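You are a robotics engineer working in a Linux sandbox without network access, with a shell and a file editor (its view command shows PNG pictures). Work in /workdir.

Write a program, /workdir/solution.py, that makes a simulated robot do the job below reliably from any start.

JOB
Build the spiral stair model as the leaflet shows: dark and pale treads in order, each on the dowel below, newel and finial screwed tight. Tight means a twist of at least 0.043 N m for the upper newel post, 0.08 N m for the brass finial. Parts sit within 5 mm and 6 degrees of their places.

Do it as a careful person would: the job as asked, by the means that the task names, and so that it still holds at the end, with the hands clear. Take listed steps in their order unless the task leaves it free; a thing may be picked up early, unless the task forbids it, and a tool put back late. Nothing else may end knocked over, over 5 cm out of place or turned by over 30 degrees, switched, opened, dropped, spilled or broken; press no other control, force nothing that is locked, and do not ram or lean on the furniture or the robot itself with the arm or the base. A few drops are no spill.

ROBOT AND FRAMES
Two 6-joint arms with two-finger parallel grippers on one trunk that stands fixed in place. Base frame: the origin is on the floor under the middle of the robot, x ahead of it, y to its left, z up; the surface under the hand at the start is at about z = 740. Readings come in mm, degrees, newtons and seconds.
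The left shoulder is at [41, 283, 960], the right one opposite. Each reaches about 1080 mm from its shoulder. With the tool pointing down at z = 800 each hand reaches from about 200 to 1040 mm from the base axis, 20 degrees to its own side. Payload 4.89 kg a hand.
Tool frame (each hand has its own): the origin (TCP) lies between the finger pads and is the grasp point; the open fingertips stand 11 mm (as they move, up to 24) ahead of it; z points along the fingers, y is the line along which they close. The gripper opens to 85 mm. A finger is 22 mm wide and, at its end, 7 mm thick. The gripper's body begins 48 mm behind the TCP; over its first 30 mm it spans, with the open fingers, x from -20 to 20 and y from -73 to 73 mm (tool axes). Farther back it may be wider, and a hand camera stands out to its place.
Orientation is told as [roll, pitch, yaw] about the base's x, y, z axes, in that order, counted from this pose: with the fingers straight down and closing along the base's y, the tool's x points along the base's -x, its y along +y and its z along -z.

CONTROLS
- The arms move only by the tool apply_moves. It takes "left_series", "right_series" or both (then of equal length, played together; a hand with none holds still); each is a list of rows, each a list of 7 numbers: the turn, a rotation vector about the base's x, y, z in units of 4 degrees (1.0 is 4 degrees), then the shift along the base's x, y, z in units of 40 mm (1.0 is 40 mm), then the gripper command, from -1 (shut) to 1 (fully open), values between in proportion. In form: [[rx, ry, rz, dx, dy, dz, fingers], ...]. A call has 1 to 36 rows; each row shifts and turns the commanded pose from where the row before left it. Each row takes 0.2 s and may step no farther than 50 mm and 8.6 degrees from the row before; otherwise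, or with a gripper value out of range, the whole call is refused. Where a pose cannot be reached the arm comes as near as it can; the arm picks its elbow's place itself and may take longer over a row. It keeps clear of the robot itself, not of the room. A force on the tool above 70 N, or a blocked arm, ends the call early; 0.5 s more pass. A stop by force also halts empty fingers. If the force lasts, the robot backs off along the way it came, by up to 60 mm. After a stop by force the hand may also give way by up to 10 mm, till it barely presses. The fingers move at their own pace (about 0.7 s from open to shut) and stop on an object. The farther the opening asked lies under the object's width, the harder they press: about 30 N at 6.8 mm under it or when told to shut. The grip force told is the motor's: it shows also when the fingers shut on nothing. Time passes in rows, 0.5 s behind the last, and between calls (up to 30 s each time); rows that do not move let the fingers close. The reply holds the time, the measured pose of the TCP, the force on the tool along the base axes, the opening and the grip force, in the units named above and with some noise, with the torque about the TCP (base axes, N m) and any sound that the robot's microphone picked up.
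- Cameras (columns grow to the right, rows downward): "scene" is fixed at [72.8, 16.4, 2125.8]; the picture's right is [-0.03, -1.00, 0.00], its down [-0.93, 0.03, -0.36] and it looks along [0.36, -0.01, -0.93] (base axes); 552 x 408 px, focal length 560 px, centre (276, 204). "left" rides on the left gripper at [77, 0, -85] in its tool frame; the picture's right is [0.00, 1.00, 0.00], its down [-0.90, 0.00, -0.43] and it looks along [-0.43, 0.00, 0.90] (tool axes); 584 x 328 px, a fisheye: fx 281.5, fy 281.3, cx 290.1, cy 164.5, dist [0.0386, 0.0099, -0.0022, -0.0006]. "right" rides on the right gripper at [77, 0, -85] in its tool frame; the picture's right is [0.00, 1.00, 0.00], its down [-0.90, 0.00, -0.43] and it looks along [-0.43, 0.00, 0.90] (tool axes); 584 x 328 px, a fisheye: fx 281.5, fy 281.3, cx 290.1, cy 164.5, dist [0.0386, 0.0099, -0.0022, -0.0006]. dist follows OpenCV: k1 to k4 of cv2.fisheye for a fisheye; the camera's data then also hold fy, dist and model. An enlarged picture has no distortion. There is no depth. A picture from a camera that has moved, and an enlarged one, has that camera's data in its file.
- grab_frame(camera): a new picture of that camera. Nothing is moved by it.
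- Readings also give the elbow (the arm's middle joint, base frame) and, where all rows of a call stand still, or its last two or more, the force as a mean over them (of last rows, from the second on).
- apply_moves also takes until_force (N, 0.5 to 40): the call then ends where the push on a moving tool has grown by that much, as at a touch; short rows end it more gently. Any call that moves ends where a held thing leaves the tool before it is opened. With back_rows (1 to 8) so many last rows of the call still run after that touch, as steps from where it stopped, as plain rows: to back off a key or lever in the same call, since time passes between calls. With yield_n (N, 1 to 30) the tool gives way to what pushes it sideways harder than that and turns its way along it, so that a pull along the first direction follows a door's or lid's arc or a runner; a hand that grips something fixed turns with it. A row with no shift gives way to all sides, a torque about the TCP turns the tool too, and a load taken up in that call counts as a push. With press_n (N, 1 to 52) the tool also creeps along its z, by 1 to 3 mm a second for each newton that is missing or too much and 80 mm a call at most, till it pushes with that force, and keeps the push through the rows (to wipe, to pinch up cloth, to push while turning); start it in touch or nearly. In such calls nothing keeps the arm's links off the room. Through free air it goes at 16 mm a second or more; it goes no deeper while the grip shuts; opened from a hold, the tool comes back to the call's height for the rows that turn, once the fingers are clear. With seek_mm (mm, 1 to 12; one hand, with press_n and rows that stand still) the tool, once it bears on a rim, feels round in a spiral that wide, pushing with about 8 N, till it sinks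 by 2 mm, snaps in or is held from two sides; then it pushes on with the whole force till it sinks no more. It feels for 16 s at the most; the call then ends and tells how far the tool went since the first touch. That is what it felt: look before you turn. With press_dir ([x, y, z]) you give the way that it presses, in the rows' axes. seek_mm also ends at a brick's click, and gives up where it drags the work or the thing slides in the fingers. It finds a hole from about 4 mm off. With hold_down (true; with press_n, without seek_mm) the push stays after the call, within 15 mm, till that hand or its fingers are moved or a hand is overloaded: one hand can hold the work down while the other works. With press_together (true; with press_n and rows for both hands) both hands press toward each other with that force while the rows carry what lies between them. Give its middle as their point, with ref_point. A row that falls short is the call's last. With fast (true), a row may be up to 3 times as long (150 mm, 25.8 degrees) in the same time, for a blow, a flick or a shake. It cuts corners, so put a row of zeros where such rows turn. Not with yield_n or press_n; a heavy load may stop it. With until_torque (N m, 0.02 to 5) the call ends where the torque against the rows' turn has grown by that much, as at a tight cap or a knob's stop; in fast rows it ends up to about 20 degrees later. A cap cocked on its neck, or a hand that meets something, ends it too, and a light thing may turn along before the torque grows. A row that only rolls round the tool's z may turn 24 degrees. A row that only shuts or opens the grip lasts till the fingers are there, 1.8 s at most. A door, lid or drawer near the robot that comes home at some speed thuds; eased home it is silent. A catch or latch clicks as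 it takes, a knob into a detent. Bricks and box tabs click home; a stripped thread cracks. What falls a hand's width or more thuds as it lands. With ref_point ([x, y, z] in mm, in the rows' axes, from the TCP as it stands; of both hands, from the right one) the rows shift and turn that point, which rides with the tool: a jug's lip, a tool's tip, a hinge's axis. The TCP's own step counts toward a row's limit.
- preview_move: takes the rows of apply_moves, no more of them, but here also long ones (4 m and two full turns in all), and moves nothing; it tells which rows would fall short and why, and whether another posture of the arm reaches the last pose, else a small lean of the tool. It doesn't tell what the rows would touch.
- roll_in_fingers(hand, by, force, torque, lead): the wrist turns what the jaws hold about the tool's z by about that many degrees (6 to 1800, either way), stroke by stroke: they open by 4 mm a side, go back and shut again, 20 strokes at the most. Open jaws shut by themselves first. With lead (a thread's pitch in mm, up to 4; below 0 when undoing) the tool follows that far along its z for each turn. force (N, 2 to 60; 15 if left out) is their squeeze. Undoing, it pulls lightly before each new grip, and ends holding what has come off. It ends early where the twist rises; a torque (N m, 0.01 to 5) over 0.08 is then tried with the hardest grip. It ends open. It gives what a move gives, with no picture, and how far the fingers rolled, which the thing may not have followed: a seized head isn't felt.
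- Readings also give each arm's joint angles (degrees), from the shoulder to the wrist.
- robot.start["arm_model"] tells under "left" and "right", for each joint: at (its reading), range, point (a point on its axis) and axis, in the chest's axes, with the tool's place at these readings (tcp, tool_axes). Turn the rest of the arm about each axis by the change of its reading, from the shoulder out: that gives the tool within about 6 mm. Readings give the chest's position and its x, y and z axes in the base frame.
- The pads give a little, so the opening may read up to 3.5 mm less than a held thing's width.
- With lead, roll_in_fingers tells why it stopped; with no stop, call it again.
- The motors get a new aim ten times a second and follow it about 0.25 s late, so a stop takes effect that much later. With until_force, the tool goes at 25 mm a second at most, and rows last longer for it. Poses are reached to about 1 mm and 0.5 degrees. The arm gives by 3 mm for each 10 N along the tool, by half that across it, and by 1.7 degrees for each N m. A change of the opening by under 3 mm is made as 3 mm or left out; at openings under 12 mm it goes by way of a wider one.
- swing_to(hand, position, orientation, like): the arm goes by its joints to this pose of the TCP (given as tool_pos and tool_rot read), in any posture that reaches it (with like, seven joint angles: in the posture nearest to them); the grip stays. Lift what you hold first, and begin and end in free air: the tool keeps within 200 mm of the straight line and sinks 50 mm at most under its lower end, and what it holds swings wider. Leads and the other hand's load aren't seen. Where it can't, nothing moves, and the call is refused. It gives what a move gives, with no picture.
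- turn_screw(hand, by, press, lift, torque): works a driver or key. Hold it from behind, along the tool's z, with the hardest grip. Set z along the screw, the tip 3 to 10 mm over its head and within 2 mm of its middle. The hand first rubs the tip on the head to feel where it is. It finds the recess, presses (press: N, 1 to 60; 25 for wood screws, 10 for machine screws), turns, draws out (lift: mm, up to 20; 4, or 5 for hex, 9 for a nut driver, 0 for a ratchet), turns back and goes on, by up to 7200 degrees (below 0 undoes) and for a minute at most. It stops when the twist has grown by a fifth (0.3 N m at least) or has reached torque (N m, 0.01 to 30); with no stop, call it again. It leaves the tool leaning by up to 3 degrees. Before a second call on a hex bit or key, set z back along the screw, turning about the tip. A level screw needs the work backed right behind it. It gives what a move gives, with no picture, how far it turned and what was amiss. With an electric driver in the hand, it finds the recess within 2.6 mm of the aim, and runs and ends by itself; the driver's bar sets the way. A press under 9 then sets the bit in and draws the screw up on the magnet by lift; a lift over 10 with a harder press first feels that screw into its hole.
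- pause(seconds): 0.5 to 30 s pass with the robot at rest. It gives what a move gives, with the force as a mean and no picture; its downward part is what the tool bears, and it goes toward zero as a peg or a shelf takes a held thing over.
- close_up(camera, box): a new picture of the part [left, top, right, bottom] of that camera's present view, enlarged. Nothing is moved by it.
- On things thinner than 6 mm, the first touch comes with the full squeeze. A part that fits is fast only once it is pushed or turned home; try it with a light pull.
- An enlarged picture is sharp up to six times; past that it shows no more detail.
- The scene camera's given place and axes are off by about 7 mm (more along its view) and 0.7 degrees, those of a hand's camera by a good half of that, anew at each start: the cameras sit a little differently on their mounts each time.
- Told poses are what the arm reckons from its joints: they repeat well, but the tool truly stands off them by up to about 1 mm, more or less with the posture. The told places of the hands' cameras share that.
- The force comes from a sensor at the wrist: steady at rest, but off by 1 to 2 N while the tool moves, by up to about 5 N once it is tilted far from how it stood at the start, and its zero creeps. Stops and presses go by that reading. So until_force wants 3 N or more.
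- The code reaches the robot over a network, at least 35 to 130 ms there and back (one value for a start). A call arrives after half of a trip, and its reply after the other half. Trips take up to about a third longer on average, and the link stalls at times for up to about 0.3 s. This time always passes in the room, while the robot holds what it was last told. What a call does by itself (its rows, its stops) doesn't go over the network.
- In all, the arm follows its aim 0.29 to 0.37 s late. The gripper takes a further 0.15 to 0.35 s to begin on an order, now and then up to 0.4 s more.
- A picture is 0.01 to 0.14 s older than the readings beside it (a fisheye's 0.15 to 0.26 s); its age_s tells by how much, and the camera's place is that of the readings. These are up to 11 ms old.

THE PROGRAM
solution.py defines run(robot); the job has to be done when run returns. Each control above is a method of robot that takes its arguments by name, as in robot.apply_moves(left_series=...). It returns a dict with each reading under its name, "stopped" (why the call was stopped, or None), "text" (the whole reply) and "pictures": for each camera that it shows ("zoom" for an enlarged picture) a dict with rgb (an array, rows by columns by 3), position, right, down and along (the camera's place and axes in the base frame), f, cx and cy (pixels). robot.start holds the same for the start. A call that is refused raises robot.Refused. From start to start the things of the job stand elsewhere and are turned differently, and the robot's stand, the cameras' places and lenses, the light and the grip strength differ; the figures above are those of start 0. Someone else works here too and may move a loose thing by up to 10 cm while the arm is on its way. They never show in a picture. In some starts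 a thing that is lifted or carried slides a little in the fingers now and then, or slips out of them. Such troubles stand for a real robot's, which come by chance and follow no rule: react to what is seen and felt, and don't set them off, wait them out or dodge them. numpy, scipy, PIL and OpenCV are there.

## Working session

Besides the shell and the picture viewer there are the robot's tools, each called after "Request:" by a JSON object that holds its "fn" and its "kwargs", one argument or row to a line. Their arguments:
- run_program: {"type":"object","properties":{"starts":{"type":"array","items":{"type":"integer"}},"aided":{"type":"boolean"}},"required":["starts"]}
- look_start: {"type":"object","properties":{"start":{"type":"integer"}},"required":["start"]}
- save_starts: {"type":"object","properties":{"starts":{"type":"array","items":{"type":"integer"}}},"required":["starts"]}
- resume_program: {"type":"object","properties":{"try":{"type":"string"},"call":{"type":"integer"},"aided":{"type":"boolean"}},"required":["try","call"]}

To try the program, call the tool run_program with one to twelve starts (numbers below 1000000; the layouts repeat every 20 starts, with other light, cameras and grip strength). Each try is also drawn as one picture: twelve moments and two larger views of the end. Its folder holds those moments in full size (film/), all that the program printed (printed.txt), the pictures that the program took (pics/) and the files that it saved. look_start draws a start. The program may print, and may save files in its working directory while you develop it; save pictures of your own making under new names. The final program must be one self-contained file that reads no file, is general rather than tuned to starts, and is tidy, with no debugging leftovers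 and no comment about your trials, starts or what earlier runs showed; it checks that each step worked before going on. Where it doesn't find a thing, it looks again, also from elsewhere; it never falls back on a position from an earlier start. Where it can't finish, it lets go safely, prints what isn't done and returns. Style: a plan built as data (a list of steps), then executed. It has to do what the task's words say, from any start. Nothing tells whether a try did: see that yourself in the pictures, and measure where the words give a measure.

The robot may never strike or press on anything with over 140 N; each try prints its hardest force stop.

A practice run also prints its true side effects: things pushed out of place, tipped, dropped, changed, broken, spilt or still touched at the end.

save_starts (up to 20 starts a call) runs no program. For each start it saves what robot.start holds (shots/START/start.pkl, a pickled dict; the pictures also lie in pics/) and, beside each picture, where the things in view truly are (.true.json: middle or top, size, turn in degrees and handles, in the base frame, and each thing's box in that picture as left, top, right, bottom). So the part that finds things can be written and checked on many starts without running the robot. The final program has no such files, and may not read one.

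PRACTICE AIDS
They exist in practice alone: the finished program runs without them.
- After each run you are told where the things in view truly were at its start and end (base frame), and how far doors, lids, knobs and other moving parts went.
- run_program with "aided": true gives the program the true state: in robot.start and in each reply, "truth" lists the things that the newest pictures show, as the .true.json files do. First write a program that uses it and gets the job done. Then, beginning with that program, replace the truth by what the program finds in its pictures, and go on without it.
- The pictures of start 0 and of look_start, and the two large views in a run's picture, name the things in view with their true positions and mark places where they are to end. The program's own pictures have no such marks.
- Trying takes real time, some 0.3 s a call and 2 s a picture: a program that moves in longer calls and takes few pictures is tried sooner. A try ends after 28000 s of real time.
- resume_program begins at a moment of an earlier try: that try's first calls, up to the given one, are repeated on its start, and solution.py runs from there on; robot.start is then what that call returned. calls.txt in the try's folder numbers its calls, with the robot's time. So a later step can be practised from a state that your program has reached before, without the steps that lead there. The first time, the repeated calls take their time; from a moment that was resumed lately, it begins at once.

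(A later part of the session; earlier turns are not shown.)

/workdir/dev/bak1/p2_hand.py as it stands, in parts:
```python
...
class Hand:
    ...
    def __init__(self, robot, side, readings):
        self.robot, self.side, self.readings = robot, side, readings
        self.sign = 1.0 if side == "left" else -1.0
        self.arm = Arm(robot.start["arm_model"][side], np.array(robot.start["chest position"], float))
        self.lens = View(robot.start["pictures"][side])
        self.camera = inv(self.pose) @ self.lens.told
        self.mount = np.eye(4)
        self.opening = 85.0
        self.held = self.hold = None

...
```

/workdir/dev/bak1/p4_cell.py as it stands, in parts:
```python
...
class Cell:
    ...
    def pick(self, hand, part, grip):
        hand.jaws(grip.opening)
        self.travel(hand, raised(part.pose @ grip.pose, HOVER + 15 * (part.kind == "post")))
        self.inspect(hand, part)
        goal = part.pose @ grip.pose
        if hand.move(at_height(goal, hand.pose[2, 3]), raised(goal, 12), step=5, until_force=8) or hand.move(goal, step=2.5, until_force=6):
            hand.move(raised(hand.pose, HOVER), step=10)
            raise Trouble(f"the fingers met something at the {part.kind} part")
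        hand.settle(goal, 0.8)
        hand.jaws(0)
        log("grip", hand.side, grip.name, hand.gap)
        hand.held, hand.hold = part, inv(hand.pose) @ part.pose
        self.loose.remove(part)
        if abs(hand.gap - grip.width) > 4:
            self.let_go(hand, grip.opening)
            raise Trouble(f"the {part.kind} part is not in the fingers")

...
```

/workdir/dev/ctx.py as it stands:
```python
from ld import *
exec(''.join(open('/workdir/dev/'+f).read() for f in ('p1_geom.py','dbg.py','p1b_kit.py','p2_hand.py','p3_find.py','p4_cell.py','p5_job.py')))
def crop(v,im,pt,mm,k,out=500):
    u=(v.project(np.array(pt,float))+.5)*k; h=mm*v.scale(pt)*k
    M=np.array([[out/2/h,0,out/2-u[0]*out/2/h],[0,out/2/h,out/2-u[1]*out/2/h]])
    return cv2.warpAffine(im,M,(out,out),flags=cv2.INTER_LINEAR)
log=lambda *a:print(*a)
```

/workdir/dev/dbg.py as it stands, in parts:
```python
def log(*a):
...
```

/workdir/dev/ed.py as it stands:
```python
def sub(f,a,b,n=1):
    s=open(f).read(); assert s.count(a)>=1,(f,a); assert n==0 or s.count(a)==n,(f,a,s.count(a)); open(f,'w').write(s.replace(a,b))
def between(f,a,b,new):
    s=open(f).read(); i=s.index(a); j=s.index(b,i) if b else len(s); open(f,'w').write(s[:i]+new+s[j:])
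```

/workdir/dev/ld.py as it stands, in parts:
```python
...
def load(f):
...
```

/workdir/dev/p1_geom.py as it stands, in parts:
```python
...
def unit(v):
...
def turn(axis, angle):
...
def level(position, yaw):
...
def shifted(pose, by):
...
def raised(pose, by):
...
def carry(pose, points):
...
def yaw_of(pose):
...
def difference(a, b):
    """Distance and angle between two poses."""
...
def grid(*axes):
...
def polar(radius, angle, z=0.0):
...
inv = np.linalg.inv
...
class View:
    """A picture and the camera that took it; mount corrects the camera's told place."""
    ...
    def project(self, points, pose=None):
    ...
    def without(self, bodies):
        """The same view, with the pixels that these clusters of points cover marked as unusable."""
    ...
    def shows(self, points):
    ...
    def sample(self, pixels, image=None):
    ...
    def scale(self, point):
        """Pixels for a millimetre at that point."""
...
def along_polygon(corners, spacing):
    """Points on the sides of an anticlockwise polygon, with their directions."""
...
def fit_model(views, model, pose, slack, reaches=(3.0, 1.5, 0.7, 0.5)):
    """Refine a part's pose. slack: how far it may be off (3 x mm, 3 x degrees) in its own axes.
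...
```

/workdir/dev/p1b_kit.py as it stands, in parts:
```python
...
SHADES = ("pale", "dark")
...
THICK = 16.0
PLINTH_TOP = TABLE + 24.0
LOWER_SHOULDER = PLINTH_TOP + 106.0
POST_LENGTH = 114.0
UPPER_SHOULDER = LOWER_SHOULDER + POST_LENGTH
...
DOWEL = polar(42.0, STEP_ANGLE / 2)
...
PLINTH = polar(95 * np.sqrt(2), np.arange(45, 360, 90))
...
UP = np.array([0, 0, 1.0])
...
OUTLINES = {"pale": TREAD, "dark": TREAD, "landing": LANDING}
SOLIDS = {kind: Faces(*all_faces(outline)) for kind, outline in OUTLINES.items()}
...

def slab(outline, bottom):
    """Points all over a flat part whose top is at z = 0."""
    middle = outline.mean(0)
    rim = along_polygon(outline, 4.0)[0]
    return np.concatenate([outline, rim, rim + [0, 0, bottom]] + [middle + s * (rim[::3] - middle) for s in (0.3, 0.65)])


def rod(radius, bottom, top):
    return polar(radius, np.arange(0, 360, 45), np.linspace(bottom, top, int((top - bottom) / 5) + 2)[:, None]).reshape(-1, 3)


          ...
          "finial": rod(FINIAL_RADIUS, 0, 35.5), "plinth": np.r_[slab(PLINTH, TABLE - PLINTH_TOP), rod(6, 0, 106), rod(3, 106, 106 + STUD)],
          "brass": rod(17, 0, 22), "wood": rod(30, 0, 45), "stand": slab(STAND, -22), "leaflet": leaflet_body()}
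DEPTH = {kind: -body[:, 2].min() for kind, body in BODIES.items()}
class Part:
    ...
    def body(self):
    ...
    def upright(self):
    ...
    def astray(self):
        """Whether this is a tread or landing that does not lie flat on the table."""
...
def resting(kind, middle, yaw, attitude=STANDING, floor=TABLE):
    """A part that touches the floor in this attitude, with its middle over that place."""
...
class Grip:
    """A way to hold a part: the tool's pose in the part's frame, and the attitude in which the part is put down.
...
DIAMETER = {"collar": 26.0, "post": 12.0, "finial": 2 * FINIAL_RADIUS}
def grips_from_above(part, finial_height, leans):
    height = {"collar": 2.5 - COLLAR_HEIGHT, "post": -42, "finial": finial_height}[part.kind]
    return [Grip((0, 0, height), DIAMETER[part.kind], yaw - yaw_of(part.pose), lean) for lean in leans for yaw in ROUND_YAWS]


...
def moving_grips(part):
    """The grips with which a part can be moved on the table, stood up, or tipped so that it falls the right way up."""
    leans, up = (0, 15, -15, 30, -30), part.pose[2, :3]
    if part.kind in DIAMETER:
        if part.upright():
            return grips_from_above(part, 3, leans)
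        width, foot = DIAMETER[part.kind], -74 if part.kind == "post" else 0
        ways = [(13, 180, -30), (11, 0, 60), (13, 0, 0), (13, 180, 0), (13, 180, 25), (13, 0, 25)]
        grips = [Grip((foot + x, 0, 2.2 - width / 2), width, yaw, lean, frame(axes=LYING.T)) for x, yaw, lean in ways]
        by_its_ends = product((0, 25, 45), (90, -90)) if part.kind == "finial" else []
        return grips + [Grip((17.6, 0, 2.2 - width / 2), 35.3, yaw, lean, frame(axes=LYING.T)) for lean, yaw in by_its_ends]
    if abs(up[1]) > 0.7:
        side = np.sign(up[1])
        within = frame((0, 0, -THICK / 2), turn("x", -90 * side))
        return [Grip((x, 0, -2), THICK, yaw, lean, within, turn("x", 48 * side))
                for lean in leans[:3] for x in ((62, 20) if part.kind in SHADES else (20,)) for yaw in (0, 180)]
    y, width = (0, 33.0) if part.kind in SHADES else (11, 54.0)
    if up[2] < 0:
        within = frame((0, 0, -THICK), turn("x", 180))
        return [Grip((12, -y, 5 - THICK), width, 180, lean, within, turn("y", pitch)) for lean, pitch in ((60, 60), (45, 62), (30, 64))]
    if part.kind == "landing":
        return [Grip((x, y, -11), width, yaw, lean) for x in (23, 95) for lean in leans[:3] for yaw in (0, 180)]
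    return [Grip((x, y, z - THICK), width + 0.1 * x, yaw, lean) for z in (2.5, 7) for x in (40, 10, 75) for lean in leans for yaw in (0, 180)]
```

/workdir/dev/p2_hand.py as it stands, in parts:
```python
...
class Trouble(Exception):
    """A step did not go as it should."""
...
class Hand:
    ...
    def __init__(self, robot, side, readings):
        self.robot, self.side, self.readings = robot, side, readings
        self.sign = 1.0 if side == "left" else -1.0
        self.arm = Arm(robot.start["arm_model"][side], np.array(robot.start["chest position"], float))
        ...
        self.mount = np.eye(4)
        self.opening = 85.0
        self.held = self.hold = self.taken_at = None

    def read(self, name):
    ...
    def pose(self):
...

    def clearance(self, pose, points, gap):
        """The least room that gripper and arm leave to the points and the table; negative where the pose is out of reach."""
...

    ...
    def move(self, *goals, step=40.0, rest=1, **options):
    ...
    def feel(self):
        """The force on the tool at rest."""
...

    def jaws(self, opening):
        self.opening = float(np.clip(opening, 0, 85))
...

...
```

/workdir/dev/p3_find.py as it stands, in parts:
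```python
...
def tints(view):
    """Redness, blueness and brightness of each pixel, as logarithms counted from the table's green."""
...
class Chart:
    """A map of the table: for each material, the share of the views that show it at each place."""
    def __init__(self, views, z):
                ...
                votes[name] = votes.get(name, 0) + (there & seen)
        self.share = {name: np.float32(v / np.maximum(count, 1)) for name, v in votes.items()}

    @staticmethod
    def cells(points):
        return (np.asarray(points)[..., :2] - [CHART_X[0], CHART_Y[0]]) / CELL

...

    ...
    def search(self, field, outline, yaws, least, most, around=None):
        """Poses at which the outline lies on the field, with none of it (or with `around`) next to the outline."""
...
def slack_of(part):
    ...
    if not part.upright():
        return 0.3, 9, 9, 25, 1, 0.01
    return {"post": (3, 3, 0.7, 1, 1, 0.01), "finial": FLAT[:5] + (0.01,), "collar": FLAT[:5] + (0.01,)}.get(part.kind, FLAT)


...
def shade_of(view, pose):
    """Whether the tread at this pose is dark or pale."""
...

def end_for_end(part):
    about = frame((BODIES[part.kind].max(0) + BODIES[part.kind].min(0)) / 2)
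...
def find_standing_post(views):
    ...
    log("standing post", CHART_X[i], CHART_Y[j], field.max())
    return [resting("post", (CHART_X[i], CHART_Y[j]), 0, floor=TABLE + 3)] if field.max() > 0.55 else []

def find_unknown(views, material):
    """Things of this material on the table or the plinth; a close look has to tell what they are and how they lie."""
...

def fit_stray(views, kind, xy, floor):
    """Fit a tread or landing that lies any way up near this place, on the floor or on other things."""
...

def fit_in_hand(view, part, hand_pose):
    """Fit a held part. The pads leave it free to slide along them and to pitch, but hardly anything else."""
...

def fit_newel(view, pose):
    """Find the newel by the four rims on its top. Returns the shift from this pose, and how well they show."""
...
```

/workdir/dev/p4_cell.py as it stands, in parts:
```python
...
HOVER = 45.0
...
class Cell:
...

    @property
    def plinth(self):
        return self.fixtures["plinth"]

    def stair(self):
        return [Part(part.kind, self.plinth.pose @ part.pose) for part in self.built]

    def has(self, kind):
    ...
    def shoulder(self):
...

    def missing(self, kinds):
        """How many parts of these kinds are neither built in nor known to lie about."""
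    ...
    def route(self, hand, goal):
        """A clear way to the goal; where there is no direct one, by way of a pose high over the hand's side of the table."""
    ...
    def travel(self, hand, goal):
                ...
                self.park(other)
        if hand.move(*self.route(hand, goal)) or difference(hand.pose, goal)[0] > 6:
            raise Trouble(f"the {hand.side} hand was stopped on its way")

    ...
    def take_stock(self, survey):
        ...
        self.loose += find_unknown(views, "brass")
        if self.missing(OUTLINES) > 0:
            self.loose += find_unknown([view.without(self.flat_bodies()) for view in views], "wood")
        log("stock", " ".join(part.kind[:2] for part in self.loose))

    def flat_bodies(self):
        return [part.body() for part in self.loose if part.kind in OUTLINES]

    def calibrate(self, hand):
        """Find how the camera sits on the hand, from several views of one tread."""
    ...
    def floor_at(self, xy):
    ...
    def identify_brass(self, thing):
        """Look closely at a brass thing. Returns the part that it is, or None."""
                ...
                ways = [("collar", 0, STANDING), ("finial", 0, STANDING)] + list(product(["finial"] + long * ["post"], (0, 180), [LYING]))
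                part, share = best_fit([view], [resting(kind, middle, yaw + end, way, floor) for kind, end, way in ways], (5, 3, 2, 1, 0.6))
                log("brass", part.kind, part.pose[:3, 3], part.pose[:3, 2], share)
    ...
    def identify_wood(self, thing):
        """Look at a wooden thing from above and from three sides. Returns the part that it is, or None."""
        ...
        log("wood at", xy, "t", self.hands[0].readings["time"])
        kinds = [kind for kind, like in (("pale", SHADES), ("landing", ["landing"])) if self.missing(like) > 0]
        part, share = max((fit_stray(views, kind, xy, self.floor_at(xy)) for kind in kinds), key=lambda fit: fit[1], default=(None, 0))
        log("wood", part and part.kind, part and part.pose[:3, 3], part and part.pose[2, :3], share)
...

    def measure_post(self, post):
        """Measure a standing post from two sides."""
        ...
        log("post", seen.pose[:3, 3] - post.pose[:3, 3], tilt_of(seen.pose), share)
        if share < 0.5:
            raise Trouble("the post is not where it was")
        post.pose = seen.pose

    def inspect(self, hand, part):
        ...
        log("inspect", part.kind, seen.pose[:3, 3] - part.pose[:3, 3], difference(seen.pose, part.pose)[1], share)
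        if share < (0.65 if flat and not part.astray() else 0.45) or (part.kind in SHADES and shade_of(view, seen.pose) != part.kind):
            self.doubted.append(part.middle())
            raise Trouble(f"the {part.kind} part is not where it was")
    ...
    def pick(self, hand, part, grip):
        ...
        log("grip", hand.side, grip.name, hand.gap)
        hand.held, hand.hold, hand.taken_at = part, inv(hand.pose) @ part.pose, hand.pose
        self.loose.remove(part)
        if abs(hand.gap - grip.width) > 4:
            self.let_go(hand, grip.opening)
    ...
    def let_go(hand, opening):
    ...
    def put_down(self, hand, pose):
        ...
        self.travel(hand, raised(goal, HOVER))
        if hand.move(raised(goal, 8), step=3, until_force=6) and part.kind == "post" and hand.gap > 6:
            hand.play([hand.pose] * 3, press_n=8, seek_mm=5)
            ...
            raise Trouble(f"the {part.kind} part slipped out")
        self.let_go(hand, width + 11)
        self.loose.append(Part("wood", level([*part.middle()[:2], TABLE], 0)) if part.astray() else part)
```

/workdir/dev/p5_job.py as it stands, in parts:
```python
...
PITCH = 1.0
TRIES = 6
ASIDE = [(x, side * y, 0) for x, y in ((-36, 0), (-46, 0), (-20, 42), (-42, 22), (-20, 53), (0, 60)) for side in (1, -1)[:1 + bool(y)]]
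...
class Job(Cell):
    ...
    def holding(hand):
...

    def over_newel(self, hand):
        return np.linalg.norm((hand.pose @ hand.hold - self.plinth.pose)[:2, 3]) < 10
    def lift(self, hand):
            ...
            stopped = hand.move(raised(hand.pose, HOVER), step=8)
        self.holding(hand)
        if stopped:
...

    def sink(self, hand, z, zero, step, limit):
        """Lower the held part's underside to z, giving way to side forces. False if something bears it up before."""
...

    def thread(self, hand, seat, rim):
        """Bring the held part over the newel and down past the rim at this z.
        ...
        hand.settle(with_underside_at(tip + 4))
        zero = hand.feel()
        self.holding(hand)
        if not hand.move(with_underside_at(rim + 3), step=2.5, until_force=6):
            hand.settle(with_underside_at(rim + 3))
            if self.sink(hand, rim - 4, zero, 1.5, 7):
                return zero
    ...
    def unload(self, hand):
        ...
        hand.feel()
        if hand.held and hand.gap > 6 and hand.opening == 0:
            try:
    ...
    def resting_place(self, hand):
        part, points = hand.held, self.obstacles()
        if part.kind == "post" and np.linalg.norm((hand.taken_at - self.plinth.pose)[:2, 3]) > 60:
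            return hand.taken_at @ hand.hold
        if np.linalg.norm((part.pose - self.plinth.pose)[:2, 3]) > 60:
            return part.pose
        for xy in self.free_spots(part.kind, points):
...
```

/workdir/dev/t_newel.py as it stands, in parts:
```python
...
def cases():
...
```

View /workdir/pics/a.png

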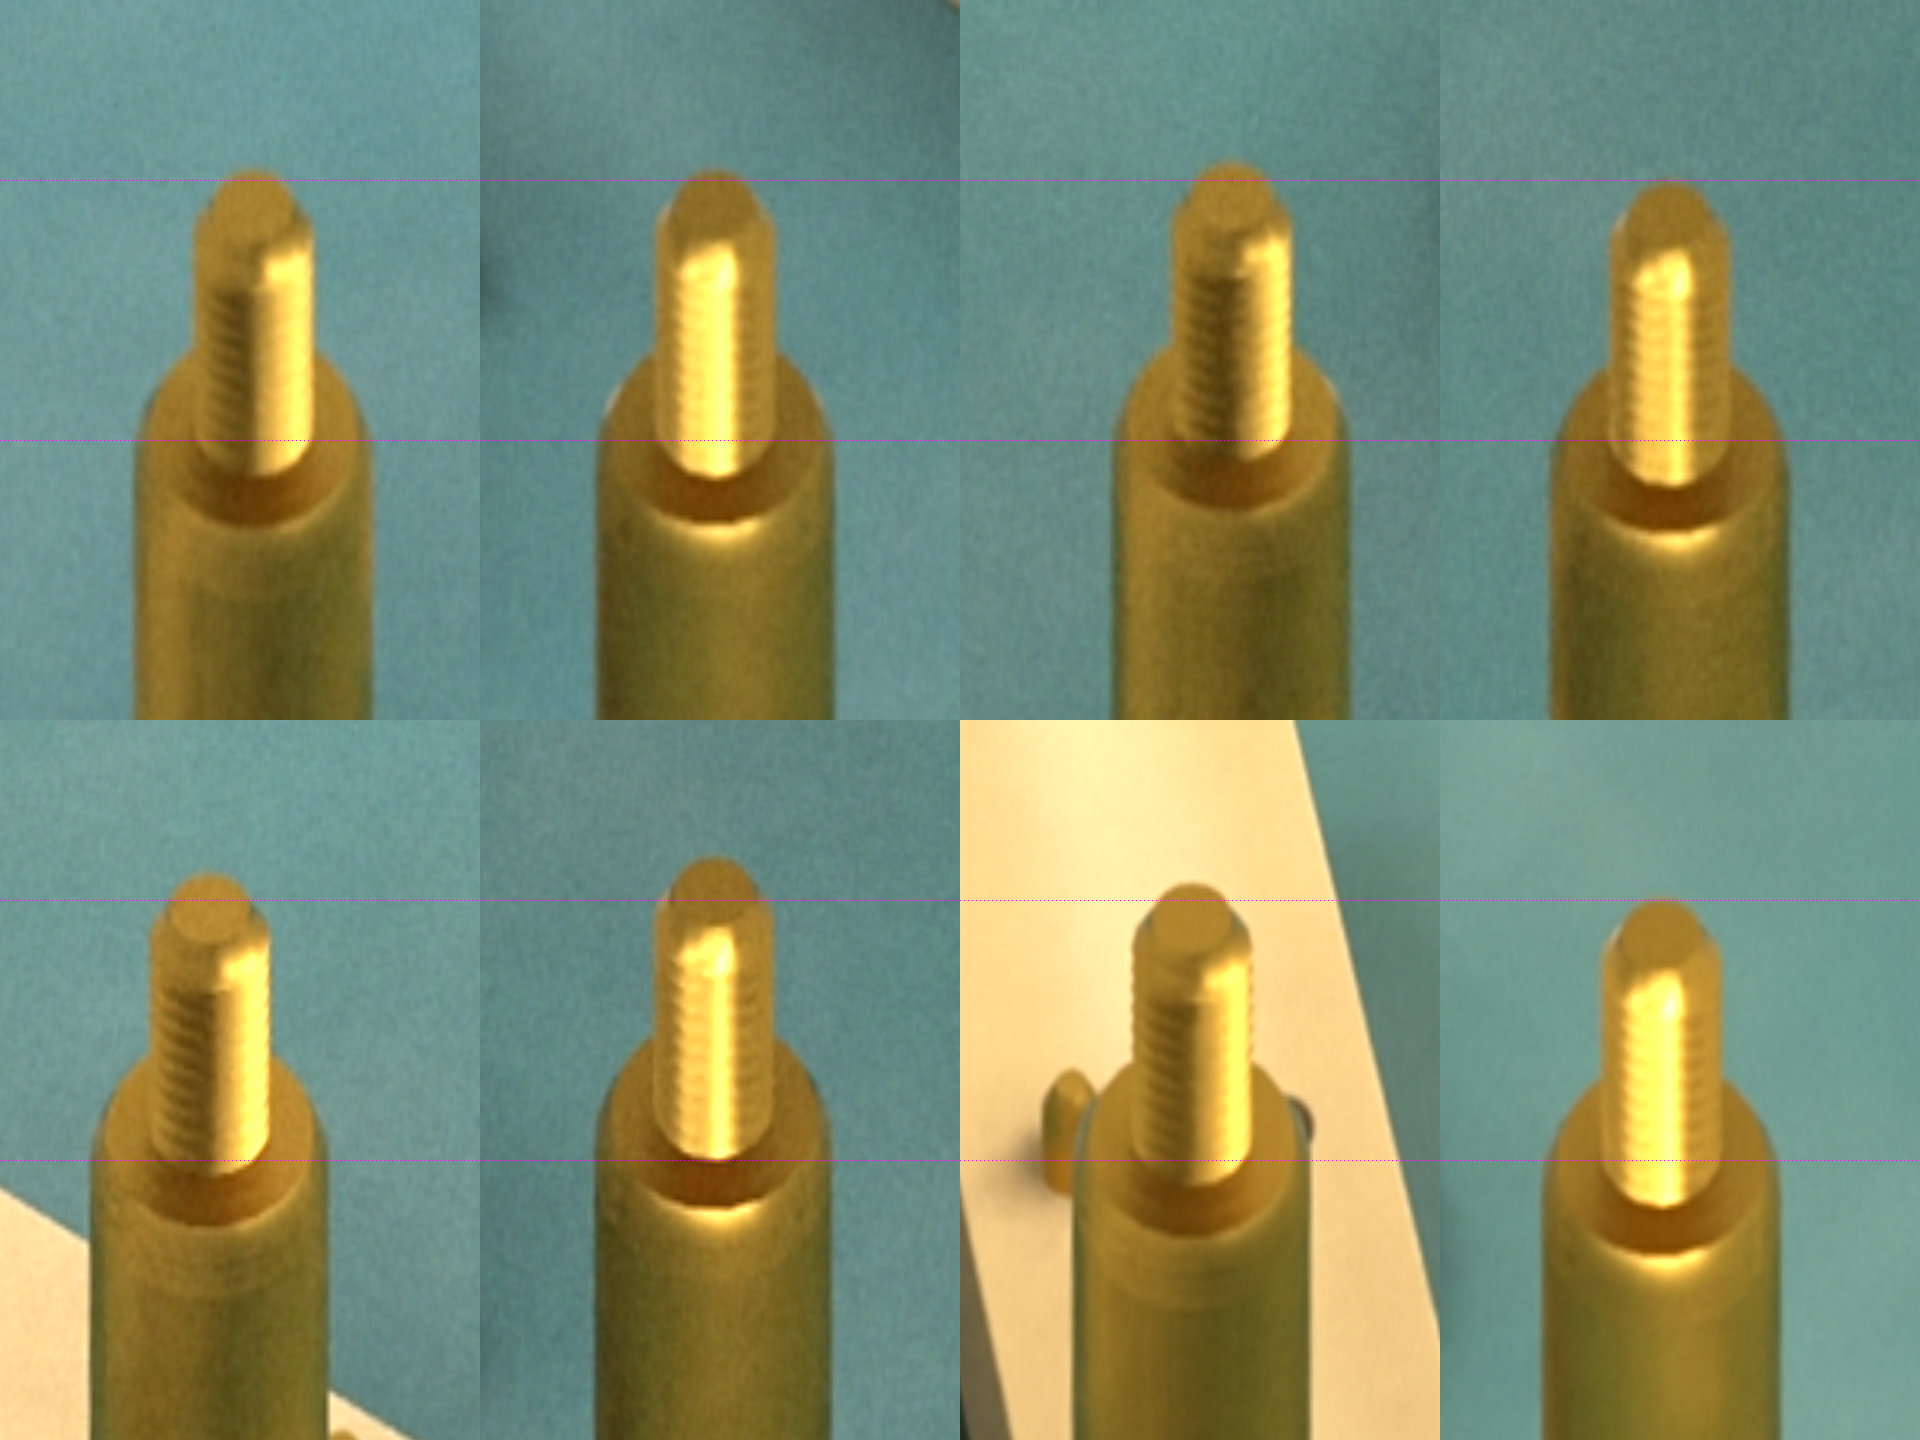

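```bash
cd /workdir/dev; cat > t4.py <<'E'
from t_newel import *
def fit(view,pose,L,rims):
    shifts = grid(np.arange(-5, 5, 0.15), np.arange(-5, 5, 0.15), [0])
    light = np.log(cv2.GaussianBlur(view.rgb, (0, 0), 0.12 * view.scale(pose[:3, 3])) + 15)
    brass = np.clip((light[..., 1] - light[..., 2] - 0.3) / 0.15, 0, 1)
    score=0
    for radius, z in rims:
        r = [carry(pose, polar(radius + by, np.arange(0, 360, 10), z)) for by in (-0.2, 0.2)]
        inner, outer = (view.project(shifts[:, None] + rim) for rim in r)
        step = np.linalg.norm(view.sample(inner, light) - view.sample(outer, light), axis=2)
        score = score + np.mean(np.tanh(step / 0.25) * view.sample(inner, brass), axis=1) / len(rims)
    return shifts[score.argmax()],score.max()
C=cases()
for name,z in (('lower',LOWER_SHOULDER),('upper',UPPER_SHOULDER)):
    cs=[c for c in C if c[4][2,3]==z][::3][:16]
    vs=[(View(load(c[2]),c[3]),c[4]) for c in cs]
    print(name,len(vs),'elev',np.round([np.degrees(np.arcsin(unit(v.pose[:3,3]-p[:3,3])[2])) for v,p in vs]))
    for L in (9,10,11,12,13,14):
        r=[fit(v,p,L,((6.0, 13-L-1.0), (5.2, 13-L), (3.0, 13 - 1.2), (2.0, 13))) for v,p in vs]
        print(name,L,np.round(np.mean([x[1] for x in r]),3),np.round(np.min([x[1] for x in r]),3))
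E
time python3 t4.py
```

```text
lower 16 elev [85. 84. 79. 78. 83. 83. 75. 82. 81. 85. 84. 79. 85. 82. 84. 84.]
lower 9 0.666 0.557
lower 10 0.682 0.561
lower 11 0.706 0.59
lower 12 0.725 0.622
lower 13 0.733 0.631
lower 14 0.729 0.606
upper 8 elev [72. 83. 78. 82. 84. 77. 73. 85.]
upper 9 0.686 0.469
upper 10 0.721 0.477
upper 11 0.755 0.503
upper 12 0.767 0.479
upper 13 0.759 0.465
upper 14 0.738 0.449
real	0m17.333s
user	0m15.766s
sys	0m2.371s
```

```bash
cd /workdir/runs; for s in 114 115 116 117 118 119; do d=021_start$s; echo "== $d"; cat $d/log.txt | cut -c1-150 | grep -v "^mount\|^standing\|^dowel\|^plinth\|^brass\|^cal\|sink\|^seat\|^on \|^flat" | tail -n +3 | head -42; done
```

```text
== 021_start114
inspect pale [0.20 -0.00 -0.47] 0.06 1.00
grip left (40, 0, 0) 37.10
## dropped side [565.0 -440.0] t 174.60
stock pa pa pa pa pa pa pa pa pa da da da la po br br
== state 100 t 232.30 call 96
inspect pale [0.41 -1.47 -0.46] 0.08 1.00
grip left (-9, 0, 32) 32.40
sight [-0.70 1.02 0.64] [0.01 0.25 0.93] 0.78 newel [0.40 0.28] 0.60
placed [-0.51 0.34 -0.57] -0.20 0.08 0.96
== state 1 t 293.90 call 125
inspect pale [-0.07 0.03 -0.47] 0.08 1.00
grip left (40, 0, 0) 37.10
## dropped edge [782.1 2.13] t 322.60
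stock pa pa pa pa pa pa pa da da da la po br br wo wo wo
== state 101 t 374.90 call 161
wood at [586.8 50.2] t 396.50
wood pale [0.00 0.00 0.00] [0.00 0.00 1.00] 0.00
wood at [801.1 5.8] t 420.60
wood pale [762.3 -5.7 784.1] [-0.30 0.12 0.95] 0.97
wood at [805.0 -346.2] t 457.00
wood None None None 0
inspect pale [0.42 0.17 0.38] 0.14 0.98
grip left (0, 180, 30) 32.80
sight [-0.97 1.35 -0.94] [-0.04 0.01 1.09] 0.95 newel [-0.20 -0.56] 0.73
placed [0.04 -0.32 -1.03] -0.14 0.08 0.94
== state 2 t 523.40 call 217
== 021_start115
inspect pale [0.21 -0.53 -0.35] 0.20 0.99
grip left (12, 180, 60) 32.70
## dropped flip [400.0 220.0] t 151.20
stock pa pa pa pa pa pa pa pa da pa da da la po br br
== state 100 t 195.30 call 91
inspect pale [-7.0 -14.9 -0.21] 8.86 0.11
!! TROUBLE the pale part is not where it was t 200.60
stock pa pa pa pa pa pa pa pa da pa da da la po br br
inspect pale [0.28 -0.33 -0.45] 0.12 0.96
grip left (-9, 0, 32) 32.30
sight [-1.23 -0.65 -0.05] [-0.00 -0.09 -0.93] 0.91 newel [-0.68 0.16] 0.86
stopped left : the force on the tool changed by as much as was asked; the commanded p [563.3 -59.0 792.5] [-1.00 0.10 2.20]
stopped left : the force on the tool changed by as much as was asked; the commanded p [563.3 -59.0 792.5] [-1.10 0.30 1.90]
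stopped left : the force on the tool changed by as much as was asked; the commanded p [563.3 -59.0 792.5] [-0.70 0.10 1.80]
placed [0.15 -0.29 0.17] 0.16 0.11 0.95
== state 1 t 314.00 call 150
inspect pale [0.30 -0.37 -0.42] 0.03 1.00
grip right (40, 0, 0) 37.30
## dropped onto [465.7 353.5] t 350.40
stock pa pa pa pa pa da pa da da pa la po br br wo wo
== state 101 t 399.60 call 187
wood at [498.0 365.1] t 423.80
wood pale [487.2 317.4 756.1] [0.00 -0.00 1.00] 0.63
wood at [564.5 21.5] t 450.20
wood None None None 0
inspect pale [-0.15 -0.44 -0.36] 0.04 1.00
grip right (-9, 0, 32) 32.70
sight [-2.81 -0.64 0.59] [-0.02 -0.05 0.12] 0.83 newel [-0.44 0.04] 0.69
stopped right ): the force on the tool changed by as much as was asked; the commanded  [561.2 -57.5 808.2] [0.80 1.70 0.10]
placed [-0.40 -0.03 0.12] 0.26 0.16 0.94
== state 2 t 507.80 call 234
== 021_start116
make way pale True
inspect pale [-0.02 -1.03 -0.20] 0.27 0.98
grip right (40, 0, 15) 37.20
stopped right ): the force on the tool changed by as much as was asked; the commanded  [407.9 -165.0 767.4] [0.40 0.00 1.90]
put down [-0.49 0.10 -0.36]
inspect pale [0.05 -0.15 0.05] 0.05 0.99
grip left (40, 0, 0) 37.70
## dropped side2 [455.0 220.0] t 193.10
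stock pa pa pa pa pa pa pa pa pa da da da la po br br
== state 100 t 239.50 call 105
inspect pale [-0.33 0.38 -0.17] 0.03 0.99
grip left (-9, 0, 32) 32.30
sight [0.28 -1.00 -0.34] [0.01 -0.39 -0.15] 0.85 newel [-0.20 -0.56] 0.84
placed [-0.59 -0.10 -0.68] -0.08 0.09 0.96
== state 1 t 295.90 call 133
inspect pale [0.59 -1.00 0.20] 0.07 0.99
grip right (40, 0, 0) 37.20
## dropped plinth [683.8 -140.2] t 326.10
stock pa pa pa pa pa pa da pa da da la po br br wo
== state 101 t 374.60 call 170
wood at [695.8 -139.3] t 394.00
wood pale [650.0 -154.6 779.5] [0.00 0.00 1.00] 0.85
inspect pale [-0.08 -0.03 0.31] 0.02 0.99
grip right (40, 0, 0) 37.20
stopped right ): the force on the tool changed by as much as was asked; the commanded  [401.3 -164.8 765.1] [0.00 -0.30 0.80]
put down [-0.29 -0.05 -0.15]
inspect pale [0.25 -0.05 -0.38] 0.06 1.00
grip right (-9, 0, 32) 32.30
sight [-1.21 -0.85 0.57] [-0.05 0.03 0.68] 0.84 newel [0.04 0.52] 0.72
stopped right ): the force on the tool changed by as much as was asked; the commanded  [725.9 -80.7 808.5] [-1.20 -0.90 0.80]
placed [-0.29 -0.07 0.02] 0.12 0.13 0.95
== state 2 t 491.30 call 221
== 021_start117
inspect pale [-0.18 -0.60 -0.26] 0.07 1.00
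grip right (40, 0, 0) 37.20
stopped right d): the held thing left the tool; the commanded pose is now the measured [383.3 -160.9 849.7] [-0.60 0.10 0.10]
!! the right hand was stopped on its way
stock pa pa pa pa pa pa da pa pa pa da da la po br br
== state 100 t 213.70 call 92
inspect pale [0.20 -0.22 -0.11] 0.06 1.00
grip left (0, 180, 30) 32.80
sight [0.31 1.17 -0.30] [0.00 0.56 0.64] 0.96 newel [0.16 0.52] 0.79
placed [0.15 -0.07 -0.30] -0.09 0.05 0.97
== state 1 t 271.60 call 121
inspect pale [-0.61 -0.29 -0.39] 0.23 1.00
grip right (12, 180, 60) 33.20
## dropped flip [510.0 -330.0] t 309.00
stock pa pa pa pa pa da pa pa da da la po br br wo wo
== state 101 t 364.00 call 160
wood at [454.3 -355.8] t 389.20
wood pale [439.8 -393.7 756.0] [0.06 1.00 0.00] 0.96
wood at [545.5 14.5] t 422.10
wood None None None 0
inspect pale [-0.27 -0.29 0.03] 0.08 0.99
grip right (62, 0, 0) 16.00
stopped right ): the held thing left the tool; the commanded pose is now the measured  [461.2 -336.5 826.9] [-0.90 -1.10 -0.40]
!! TROUBLE the pale part slipped out t 441.90
stock pa pa pa pa pa pa da pa da da la po br br wo wo
wood at [453.8 -359.8] t 523.00
wood pale [438.5 -397.1 755.8] [0.05 1.00 0.01] 0.86
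wood at [545.4 14.8] t 556.00
wood None None None 0
inspect pale [-0.43 -1.10 -0.86] 0.33 0.99
grip left (62, 0, 0) 16.00
put down [-0.43 0.46 -0.29]
wood at [545.4 14.8] t 611.40
wood pale [0.00 0.00 0.00] [0.00 0.00 1.00] 0.00
wood at [510.0 -330.0] t 639.30
wood pale [473.5 -324.9 756.1] [0.00 0.00 1.00] 0.98
inspect pale [0.20 -0.02 -0.17] 0.03 1.00
grip left (-9, 0, 32) 32.50
sight [1.13 0.98 0.09] [0.01 0.17 0.83] 0.85 newel [-0.68 -0.32] 0.81
stopped left : the force on the tool changed by as much as was asked; the commanded p [635.3 38.2 808.9] [-2.50 1.50 1.20]
placed [0.00 -0.12 -0.22] 0.33 0.20 0.90
== state 2 t 717.80 call 297
== 021_start118
inspect pale [-0.29 -0.34 -0.33] 0.07 1.00
grip left (40, 0, 0) 37.30
## dropped edge [670.9 8.6] t 158.70
stock pa pa pa pa pa da pa pa da pa pa da la po br br
== state 100 t 204.50 call 91
inspect pale [-0.11 0.22 -0.41] 0.01 1.00
stopped left ): the force on the tool changed by as much as was asked; the commanded  [633.8 17.4 788.6] [-0.20 1.20 0.50]
!! TROUBLE the fingers met something at the pale part t 221.20
stock pa pa pa pa pa da pa pa da pa da la po br br wo wo
wood at [609.3 -67.1] t 286.60
wood pale [0.00 0.00 0.00] [0.00 0.00 1.00] 0.00
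wood at [671.5 21.4] t 315.50
wood pale [630.2 17.7 756.3] [0.00 -0.01 1.00] 0.77
inspect pale [-0.08 -0.19 -0.17] 0.05 1.00
grip left (-9, 0, 32) 32.40
sight [-1.99 -0.97 0.38] [-0.02 0.50 0.82] 0.84 newel [0.52 1.12] 0.72
stopped left : the force on the tool changed by as much as was asked; the commanded p [701.7 -92.6 793.3] [-0.80 -0.50 1.10]
stopped left : the force on the tool changed by as much as was asked; the commanded p [701.7 -92.6 793.2] [-0.50 -0.70 1.00]
placed [-0.42 -0.01 0.62] 0.04 0.15 0.95
== state 1 t 394.20 call 171
inspect pale [-0.07 0.16 -0.11] 0.15 0.98
grip right (40, 0, 0) 37.30
## dropped high [455.0 275.0] t 430.00
stock pa pa pa pa pa da pa pa da pa da la po br br
== state 101 t 480.10 call 208
inspect pale [-0.24 -0.05 -0.47] 0.02 1.00
stopped left : the force on the tool changed by as much as was asked; the commanded p [633.7 17.9 788.2] [-0.10 1.30 0.70]
!! TROUBLE the fingers met something at the pale part t 496.30
stock pa pa pa pa pa pa da da pa da la po br br wo wo
wood at [610.3 -73.4] t 558.70
wood pale [0.00 0.00 0.00] [0.00 0.00 1.00] 0.00
wood at [671.7 21.2] t 587.90
wood pale [630.1 17.7 756.2] [0.00 -0.01 1.00] 0.69
inspect pale [-0.51 -0.25 -0.52] 0.03 1.00
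stopped right d): the force on the tool changed by as much as was asked; the commanded [633.8 18.8 787.8] [-0.10 0.30 2.40]
!! TROUBLE the fingers met something at the pale part t 615.30
== state 1 t 615.30 call 263
== 021_start119
inspect pale [-0.91 -0.09 1.10] 0.07 1.00
grip right (40, 0, 0) 37.30
## dropped high [455.0 220.0] t 147.40
stock pa pa pa pa pa pa pa pa pa da da da la po br br
== state 100 t 196.70 call 91
inspect pale [-0.70 0.65 -0.74] 0.08 1.00
grip left (-9, 0, 32) 32.40
sight [2.61 -1.15 0.01] [-0.05 -0.65 -0.64] 0.90 newel [0.04 0.04] 0.81
placed [-0.28 -0.02 -0.24] -0.13 0.01 0.90
== state 1 t 256.50 call 119
inspect pale [-1.02 0.90 -1.05] 0.04 0.99
grip left (40, 0, 0) 37.30
## dropped side [510.0 165.0] t 287.30
stock pa pa pa pa pa pa pa pa da da da la po br br
== state 101 t 337.90 call 156
inspect pale [-0.23 0.39 -0.47] 0.01 1.00
grip left (-9, 0, 32) 32.40
sight [0.37 -1.40 -0.32] [-0.03 -1.00 -0.73] 0.75 newel [-0.44 0.16] 0.79
placed [-0.34 -0.15 -0.22] 0.05 0.21 0.90
== state 2 t 391.70 call 183
```

```bash
cd /workdir/dev; mkdir -p bak2; cp p*.py bak2/; grep -n "STUD\|shoulder()\|UPPER_SHOULDER\|POST_LENGTH" p*.py | cut -c1-190
```

```text
p1b_kit.py:16:POST_LENGTH = 114.0
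p1b_kit.py:17:UPPER_SHOULDER = LOWER_SHOULDER + POST_LENGTH
p1b_kit.py:18:STUD = 13.0
p1b_kit.py:32:POST_PROFILE = [(6, -POST_LENGTH), (6, -1.2), (5.2, 0), (3, 0), (3, STUD - 1.5), (2, STUD)]
p1b_kit.py:80:          "collar": rod(13, -COLLAR_HEIGHT, 0), "post": np.r_[rod(6, -POST_LENGTH, 0), rod(3, 0, STUD)],
p1b_kit.py:81:          "finial": rod(FINIAL_RADIUS, 0, 35.5), "plinth": np.r_[slab(PLINTH, TABLE - PLINTH_TOP), rod(6, 0, 106), rod(3, 106, 106 + STUD)],
p3_find.py:228:    for radius, z in ((6.0, -1.0), (5.2, 0), (3.0, STUD - 1.2), (2.0, STUD)):
p3_find.py:238:    return carry(at_height(pose, shoulder), np.r_[rod(6.5, min(pose[2, 3] - shoulder, 0), 0), rod(3.5, 0, STUD)])
p3_find.py:244:    model = Turned(POST_PROFILE, (-50, STUD)) if kind == "post" else MODELS[kind]
p3_find.py:246:        covers = [newel_top(guess.pose, shoulder)] if isinstance(model, Faces) and guess.pose[2, 3] < shoulder + STUD else []
p4_cell.py:39:        return UPPER_SHOULDER if self.has("post") else LOWER_SHOULDER
p4_cell.py:47:        return [carry(self.plinth.pose, rod(10, 0, self.shoulder() + STUD - PLINTH_TOP))] + [part.body() for part in self.stair()]
p4_cell.py:149:        views = [view.without([carry(part.pose, rod(11, -POST_LENGTH, STUD)) for part in self.loose if part.kind == "post"]) for view in views]
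p4_cell.py:191:                covers = [newel_top(mark.pose, self.shoulder())]
p4_cell.py:252:        middle = carry(post.pose, rod(14, -POST_LENGTH + 20, STUD))
p4_cell.py:254:        seen, share = fit_near(views, post, 6, (6, 6, 2.5, 3, 3, 0.01), Turned(POST_PROFILE, (-90, STUD)))
p5_job.py:27:        return [level((*self.plinth.pose[:2, 3], UPPER_SHOULDER), yaw) for yaw in ROUND_YAWS]
p5_job.py:52:        over = at_height(seat, self.shoulder() + STUD + DEPTH[kind] + 22)
p5_job.py:53:        tip = rod(7.5, 0, STUD) + [*seat[:2, 3], self.shoulder()]
p5_job.py:67:                    lift = self.shoulder() + STUD + DEPTH[part.kind] - seat[2, 3]
p5_job.py:146:            stopped = hand.move(raised(hand.pose, max(self.shoulder() + STUD + 15 - self.height(hand), 1)), step=4, until_force=12)
p5_job.py:157:        newel = level((*self.plinth.pose[:2, 3], self.shoulder()), 0)
p5_job.py:164:        by, sure = fit_newel(hand.zoom(carry(newel, rod(12, 0, STUD))), newel)
p5_job.py:202:        kind, tip = hand.held.kind, self.shoulder() + STUD
p5_job.py:233:        seen, share = fit_on_newel(hand.zoom(part.body()[BODIES[kind][:, 2] > -50], 1.3), [part], self.shoulder())
p5_job.py:249:            zero = self.thread(hand, shifted(seat, aim), self.shoulder())
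p5_job.py:259:            zero = self.thread(hand, shifted(seat, aim), self.shoulder() + STUD - 0.5)
p5_job.py:261:                self.sink(hand, self.shoulder(), zero, 1.0, 4)
p5_job.py:283:        return [Part(kind, at_height(seat, z)) for z in np.arange(seat[2, 3], self.shoulder() + STUD + DEPTH[kind] + 3, 5)]
p5_job.py:298:            hand.move(raised(hand.pose, max(self.shoulder() + 55 - hand.pose[2, 3], 0)), step=12)
p5_job.py:318:        seen, share = fit_on_newel(view, [Part(kind, part.pose @ level((0, 0, 0), yaw)) for part in places for yaw in yaws], self.shoulder())
```

```bash
cd /workdir/dev; cat > e1.py <<'E'
from ed import *
f='p1b_kit.py'
sub(f,'''POST_LENGTH = 114.0
UPPER_SHOULDER = LOWER_SHOULDER + POST_LENGTH
STUD = 13.0
COLLAR_HEIGHT = 12.0
''','''POST_LENGTH = 116.0
UPPER_SHOULDER = LOWER_SHOULDER + POST_LENGTH
LOWER_STUD, STUD = 13.0, 11.0
COLLAR_HEIGHT = 12.0
COLLAR_TOP = PLINTH_TOP + 13 * THICK + COLLAR_HEIGHT
''')
sub(f,'rod(3, 106, 106 + STUD)],','rod(3, 106, 106 + LOWER_STUD)],')
between(f,'def slab(','def rod(','''def slab(outline, bottom):
    """Points all over a flat part whose top is at z = 0."""
    rim, directions = along_polygon(outline, 4.0)
    top = grid(*(np.arange(low, high, 8.0) for low, high in zip(outline.min(0)[:2], outline.max(0)[:2])), [0])
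    within = (np.cross(directions, top[:, None] - rim)[..., 2] > 3).all(axis=1)
    return np.concatenate([outline, rim, rim + [0, 0, bottom], top[within], top[within][::2] + [0, 0, bottom]])


''')
sub(f,'"wood": rod(30, 0, 45),','"wood": rod(30, 0, 45), "unknown": rod(30, 0, 45),\n         ')
sub(f,'"post": -42,','"post": -44,')
sub(f,'''    return [Grip((x, y, z - THICK), width + 0.1 * x, yaw, lean) for z in (2.5, 7) for x in (40, 10, 75) for lean in leans for yaw in (0, 180)]
''','''    grips = [Grip((x, y, z - THICK), width + 0.1 * x, yaw, lean) for z in (2.5, 7) for x in (40, 10, 75) for lean in leans for yaw in (0, 180)]
    return grips + [Grip(DOWEL + [0, aside, 1.0], 5.0, yaw) for aside, yaws in ((-5, (90, -90)), (0, (0, 180))) for yaw in yaws]
''')

f='p2_hand.py'
sub(f,'''    def clearance(self''','''    @property
    def height(self):
        """The z of the held part's underside."""
        return (self.pose @ self.hold)[2, 3] - DEPTH[self.held.kind]

    def clearance(self''')
sub(f,'''    def jaws(self''','''    def check_hold(self):
        if self.gap < 2.5:
            raise Trouble(f"the {self.held.kind} part slipped out")

    def sink(self, z, zero, step, limit):
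        """Lower the held part's underside to z, giving way to side forces. False if something bears it up before."""
        side, stalls = np.zeros(3), 0
        for _ in range(20):
            before = self.height
            if before < z + 0.6 or stalls == 3:
                break
            stopped = self.move(shifted(self.pose, side - [0, 0, min(before - z, 5 * step)]), step=step, rest=2, until_force=limit)
            force = (self.feel() if stopped else self.read("mean force")) - zero
            self.check_hold()
            side = np.clip(force * [0.1, 0.1, 0], -0.6, 0.6)
            stalls += bool(stopped) and self.height > before - 1
            log("   sink", self.height - z, force) if np.abs(force).max() > 4 else None
            if force[2] > 0.7 * limit or (stopped and force[2] > 1.5):
                self.move(shifted(self.pose, side + [0, 0, max(force[2] - 2, 0) / 4]), rest=0)
                return False
        return self.height < z + 2

    def jaws(self''')
sub(f,'self.held = self.hold = self.taken_at = None','self.held = self.hold = None')

f='p3_find.py'
sub(f,'return 0.3, 9, 9, 25, 1, 0.01','return 0.1, 9, 9, 25, 0.05 if part.kind == "post" else 1, 0.01')
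sub(f,'if field.max() > 0.55 else','if field.max() > 0.7 else')
sub(f,'''        self.share = {name''','''        self.unseen = count == 0
        self.share = {name''')
sub(f,'def fit_newel(view, pose):','def fit_newel(view, pose, stud):')
sub(f,'(3.0, STUD - 1.2), (2.0, STUD)):','(3.0, stud - 1.2), (2.0, stud)):')
sub(f,'rod(3.5, 0, STUD)])','rod(3.5, 0, LOWER_STUD)])')
sub(f,'guess.pose[2, 3] < shoulder + STUD else','guess.pose[2, 3] < shoulder + LOWER_STUD else')
between(f,'def fit_stray(','def fit_in_hand','''def fit_stray(views, kind, xy, floor, known):
    """Fit a tread or landing that lies any way up near this place, on the floor or on other things, and is none of the known."""
    chart, fits = Chart([views[0].without(part.body() for part in known)], floor + 20), []
    field = np.where(chart.unseen, np.float32(0.3), chart.share["wood"])
    wall = np.array([[-16, -9, 0], [92, -9, 0], [92, 9, 0], [-16, 9, 0]])
    for outline, rolls in ((OUTLINES[kind], (0, 180)), (wall, (90, -90))):
        for place in chart.search(field, outline, np.arange(0, 180 if rolls[0] else 360, 5.0), 0.25, 2):
            middle = carry(place, (outline.max(0) + outline.min(0)) / 2)
            for roll, end, (rise, pitch) in product(rolls, (0, 180), ((0, 0), (0, 13), (0, -13), (18, 0))):
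                if np.linalg.norm(middle[:2] - xy) < 60:
                    guess = resting(kind, middle, yaw_of(place) + end, turn("y", pitch) @ turn("x", roll), floor + rise)
                    pose, share = fit_model(views, SOLIDS[kind], guess.pose, (9, 9, 9, 15, 10, 10), (8, 6, 4, 2, 1))
                    fits.append((Part(kind, pose), share))
    fresh = [fit for fit in fits if all(np.linalg.norm(fit[0].middle() - part.middle()) > 10 for part in known)]
    return max(fresh, key=lambda fit: fit[1], default=(None, 0.0))


''')
sub(f,'''def end_for_end(''','''def lacks_dowel(view, pose):
    """Whether the place of this tread's dowel is in view and no more brassy than the wood, as on an underside."""
    dowel, wood = (carry(pose, points) for points in (DOWEL + rod(1.0, 2, 4), grid([15, 25, 60, 70], [-6, 0, 6], [0])))
    blueness = [np.median(view.sample(view.project(points), tints(view))[:, 1]) for points in (dowel, wood)]
    log("dowel?", blueness[0] - blueness[1]) if blueness[0] - blueness[1] > -0.3 else None
    return view.shows(dowel).all() and blueness[0] > blueness[1] - 0.15


def end_for_end(''')

f='p4_cell.py'
sub(f,'''    def missing(self''','''    def tip(self):
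        return self.shoulder() + (STUD if self.has("post") else LOWER_STUD)

    def missing(self''')
sub(f,'self.shoulder() + STUD - PLINTH_TOP','self.tip() - PLINTH_TOP')
between(f,'''        if self.missing(OUTLINES) > 0:
            self.loose += find_unknown''','    def calibrate','''        if self.missing(OUTLINES) > 0:
            sides = [carry(self.plinth.pose, [a, b, a - 24 * UP, b - 24 * UP]) for a, b in zip(PLINTH, np.roll(PLINTH, 1, axis=0))]
            self.loose += find_unknown([view.without(sides + [part.body() for part in self.loose]) for view in views], "wood")
        log("stock", " ".join(part.kind[:2] for part in self.loose))

''')
between(f,'''        part, share = max((fit_stray''','    def measure_post','''        known = [part for part in self.loose if part.kind in OUTLINES]
        part, share = max((fit_stray(views, kind, xy, self.floor_at(xy), known) for kind in kinds), key=lambda fit: fit[1])
        log("wood", part and part.kind, part and part.pose[:3, 3], part and part.pose[2, :3], share)
        if share < 0.45:
            return None
        return Part(shade_of(views[0], part.pose), part.pose) if part.kind in SHADES else part

    def identify(self, kind):
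        """Look closely at unknown things for as long as a wooden part, or a brass one of this kind, is missing."""
        for number, thing in enumerate(self.loose):
            if thing.kind == "wood" and self.missing(OUTLINES) > 0:
                self.loose[number] = self.identify_wood(thing) or Part("unknown", thing.pose)
            elif thing.kind == "brass" and kind in DIAMETER and self.missing([kind]) > 0:
                self.loose[number] = self.identify_brass(thing) or thing
        if self.missing(OUTLINES) <= 0:
            self.loose = [part for part in self.loose if part.kind not in ("wood", "unknown")]

''')
sub(f,'''kinds = [kind for kind, like in (("pale", SHADES), ("landing", ["landing"])) if self.missing(like) > 0]''','''kinds = [kind for kind, like in (("pale", SHADES), ("landing", ["landing"])) if self.missing(like) > 0]''')
sub(f,'for kind, end, way in ways], (5, 3, 2, 1, 0.6))','for kind, end, way in ways], (7, 5, 3, 2, 1, 0.6))')
sub(f,'''        if share < 0.5:
            raise Trouble("the post is not where it was")
''','''        if share < 0.5:
            raise Trouble("the post is not where it was")
''')
sub(f,'''        if share < (0.65 if flat and not part.astray() else 0.45) or (part.kind in SHADES and shade_of(view, seen.pose) != part.kind):
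''','''        other = part.kind in SHADES and (shade_of(view, seen.pose) != part.kind or (part.upright() and lacks_dowel(view, seen.pose)))
        if other or share < (0.65 if flat and not part.astray() else 0.45):
''')
sub(f,'hand.held, hand.hold, hand.taken_at = part, inv(hand.pose) @ part.pose, hand.pose','hand.held, hand.hold = part, inv(hand.pose) @ part.pose')
sub(f,'if abs(hand.gap - grip.width) > 4:','if abs(hand.gap - grip.width) > min(4, grip.width / 2):')
between(f,'''        if hand.move(raised(goal, 8), step=3''','''        self.let_go(hand, width + 11)''','''        zero = hand.feel()
        if hand.sink(hand.height - HOVER + 8, zero, 5, 6):
            hand.sink(hand.height - 12, zero, 1.5, 4)
        log("put down", hand.pose[:3, 3] - goal[:3, 3])
''')
sub(f,'''        if hand.move(*self.route(hand, goal)) or difference(hand.pose, goal)[0] > 6:
''','''        stopped = hand.move(*self.route(hand, goal))
        if hand.held and stopped:
            hand.feel()
            hand.check_hold()
        if stopped or difference(hand.pose, goal)[0] > 6:
''')

f='p5_job.py'
sub(f,'TRIES = 6','TRIES = 8')
sub(f,'''level((*self.plinth.pose[:2, 3], UPPER_SHOULDER), yaw) for''','''level((*self.plinth.pose[:2, 3], COLLAR_TOP if kind == "collar" else UPPER_SHOULDER), yaw) for''')
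sub(f,'tip = rod(7.5, 0, STUD) + [*seat[:2, 3], self.shoulder()]','tip = rod(7.5, self.shoulder(), self.tip()) + [*seat[:2, 3], 0]')
sub(f,'self.shoulder() + STUD','self.tip()',0)
sub(f,'rod(12, 0, STUD))), newel)','rod(12, 0, STUD))), newel, self.tip() - self.shoulder())')
between(f,'''    @staticmethod
    def height(hand)''','    def over_newel','')
between(f,'    def sink(','    def thread(','')
sub(f,'self.height(hand)','hand.height',0)
sub(f,'self.holding(hand)','hand.check_hold()',0)
sub(f,'self.sink(hand, ','hand.sink(',0)
sub(f,'hand.gap > 6 and','hand.gap > 2.5 and')
between(f,'''        if part.kind == "post" and np.linalg.norm((hand.taken_at''','''            return part.pose''','''        if part.kind != "post" and not part.astray() and np.linalg.norm((part.pose - self.plinth.pose)[:2, 3]) > 60:
''')
E
python3 e1.py; sed -n '/def resting_place/,/def search_newel/p' p5_job.py; grep -n "flat_bodies" *.py
```

```text
    def resting_place(self, hand):
        part, points = hand.held, self.obstacles()
        if part.kind != "post" and not part.astray() and np.linalg.norm((part.pose - self.plinth.pose)[:2, 3]) > 60:
            return part.pose
        for xy in self.free_spots(part.kind, points):
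            for yaw in ROUND_YAWS:
                pose = resting(part.kind, xy, yaw).pose
                if all(hand.clearance(raised(pose, rise) @ inv(hand.hold), points, hand.gap + 11) > 2.5 for rise in (0, HOVER)):
                    return pose
        raise Trouble(f"there is no room to put the {part.kind} part down")

    def search_newel(self, kind):
```

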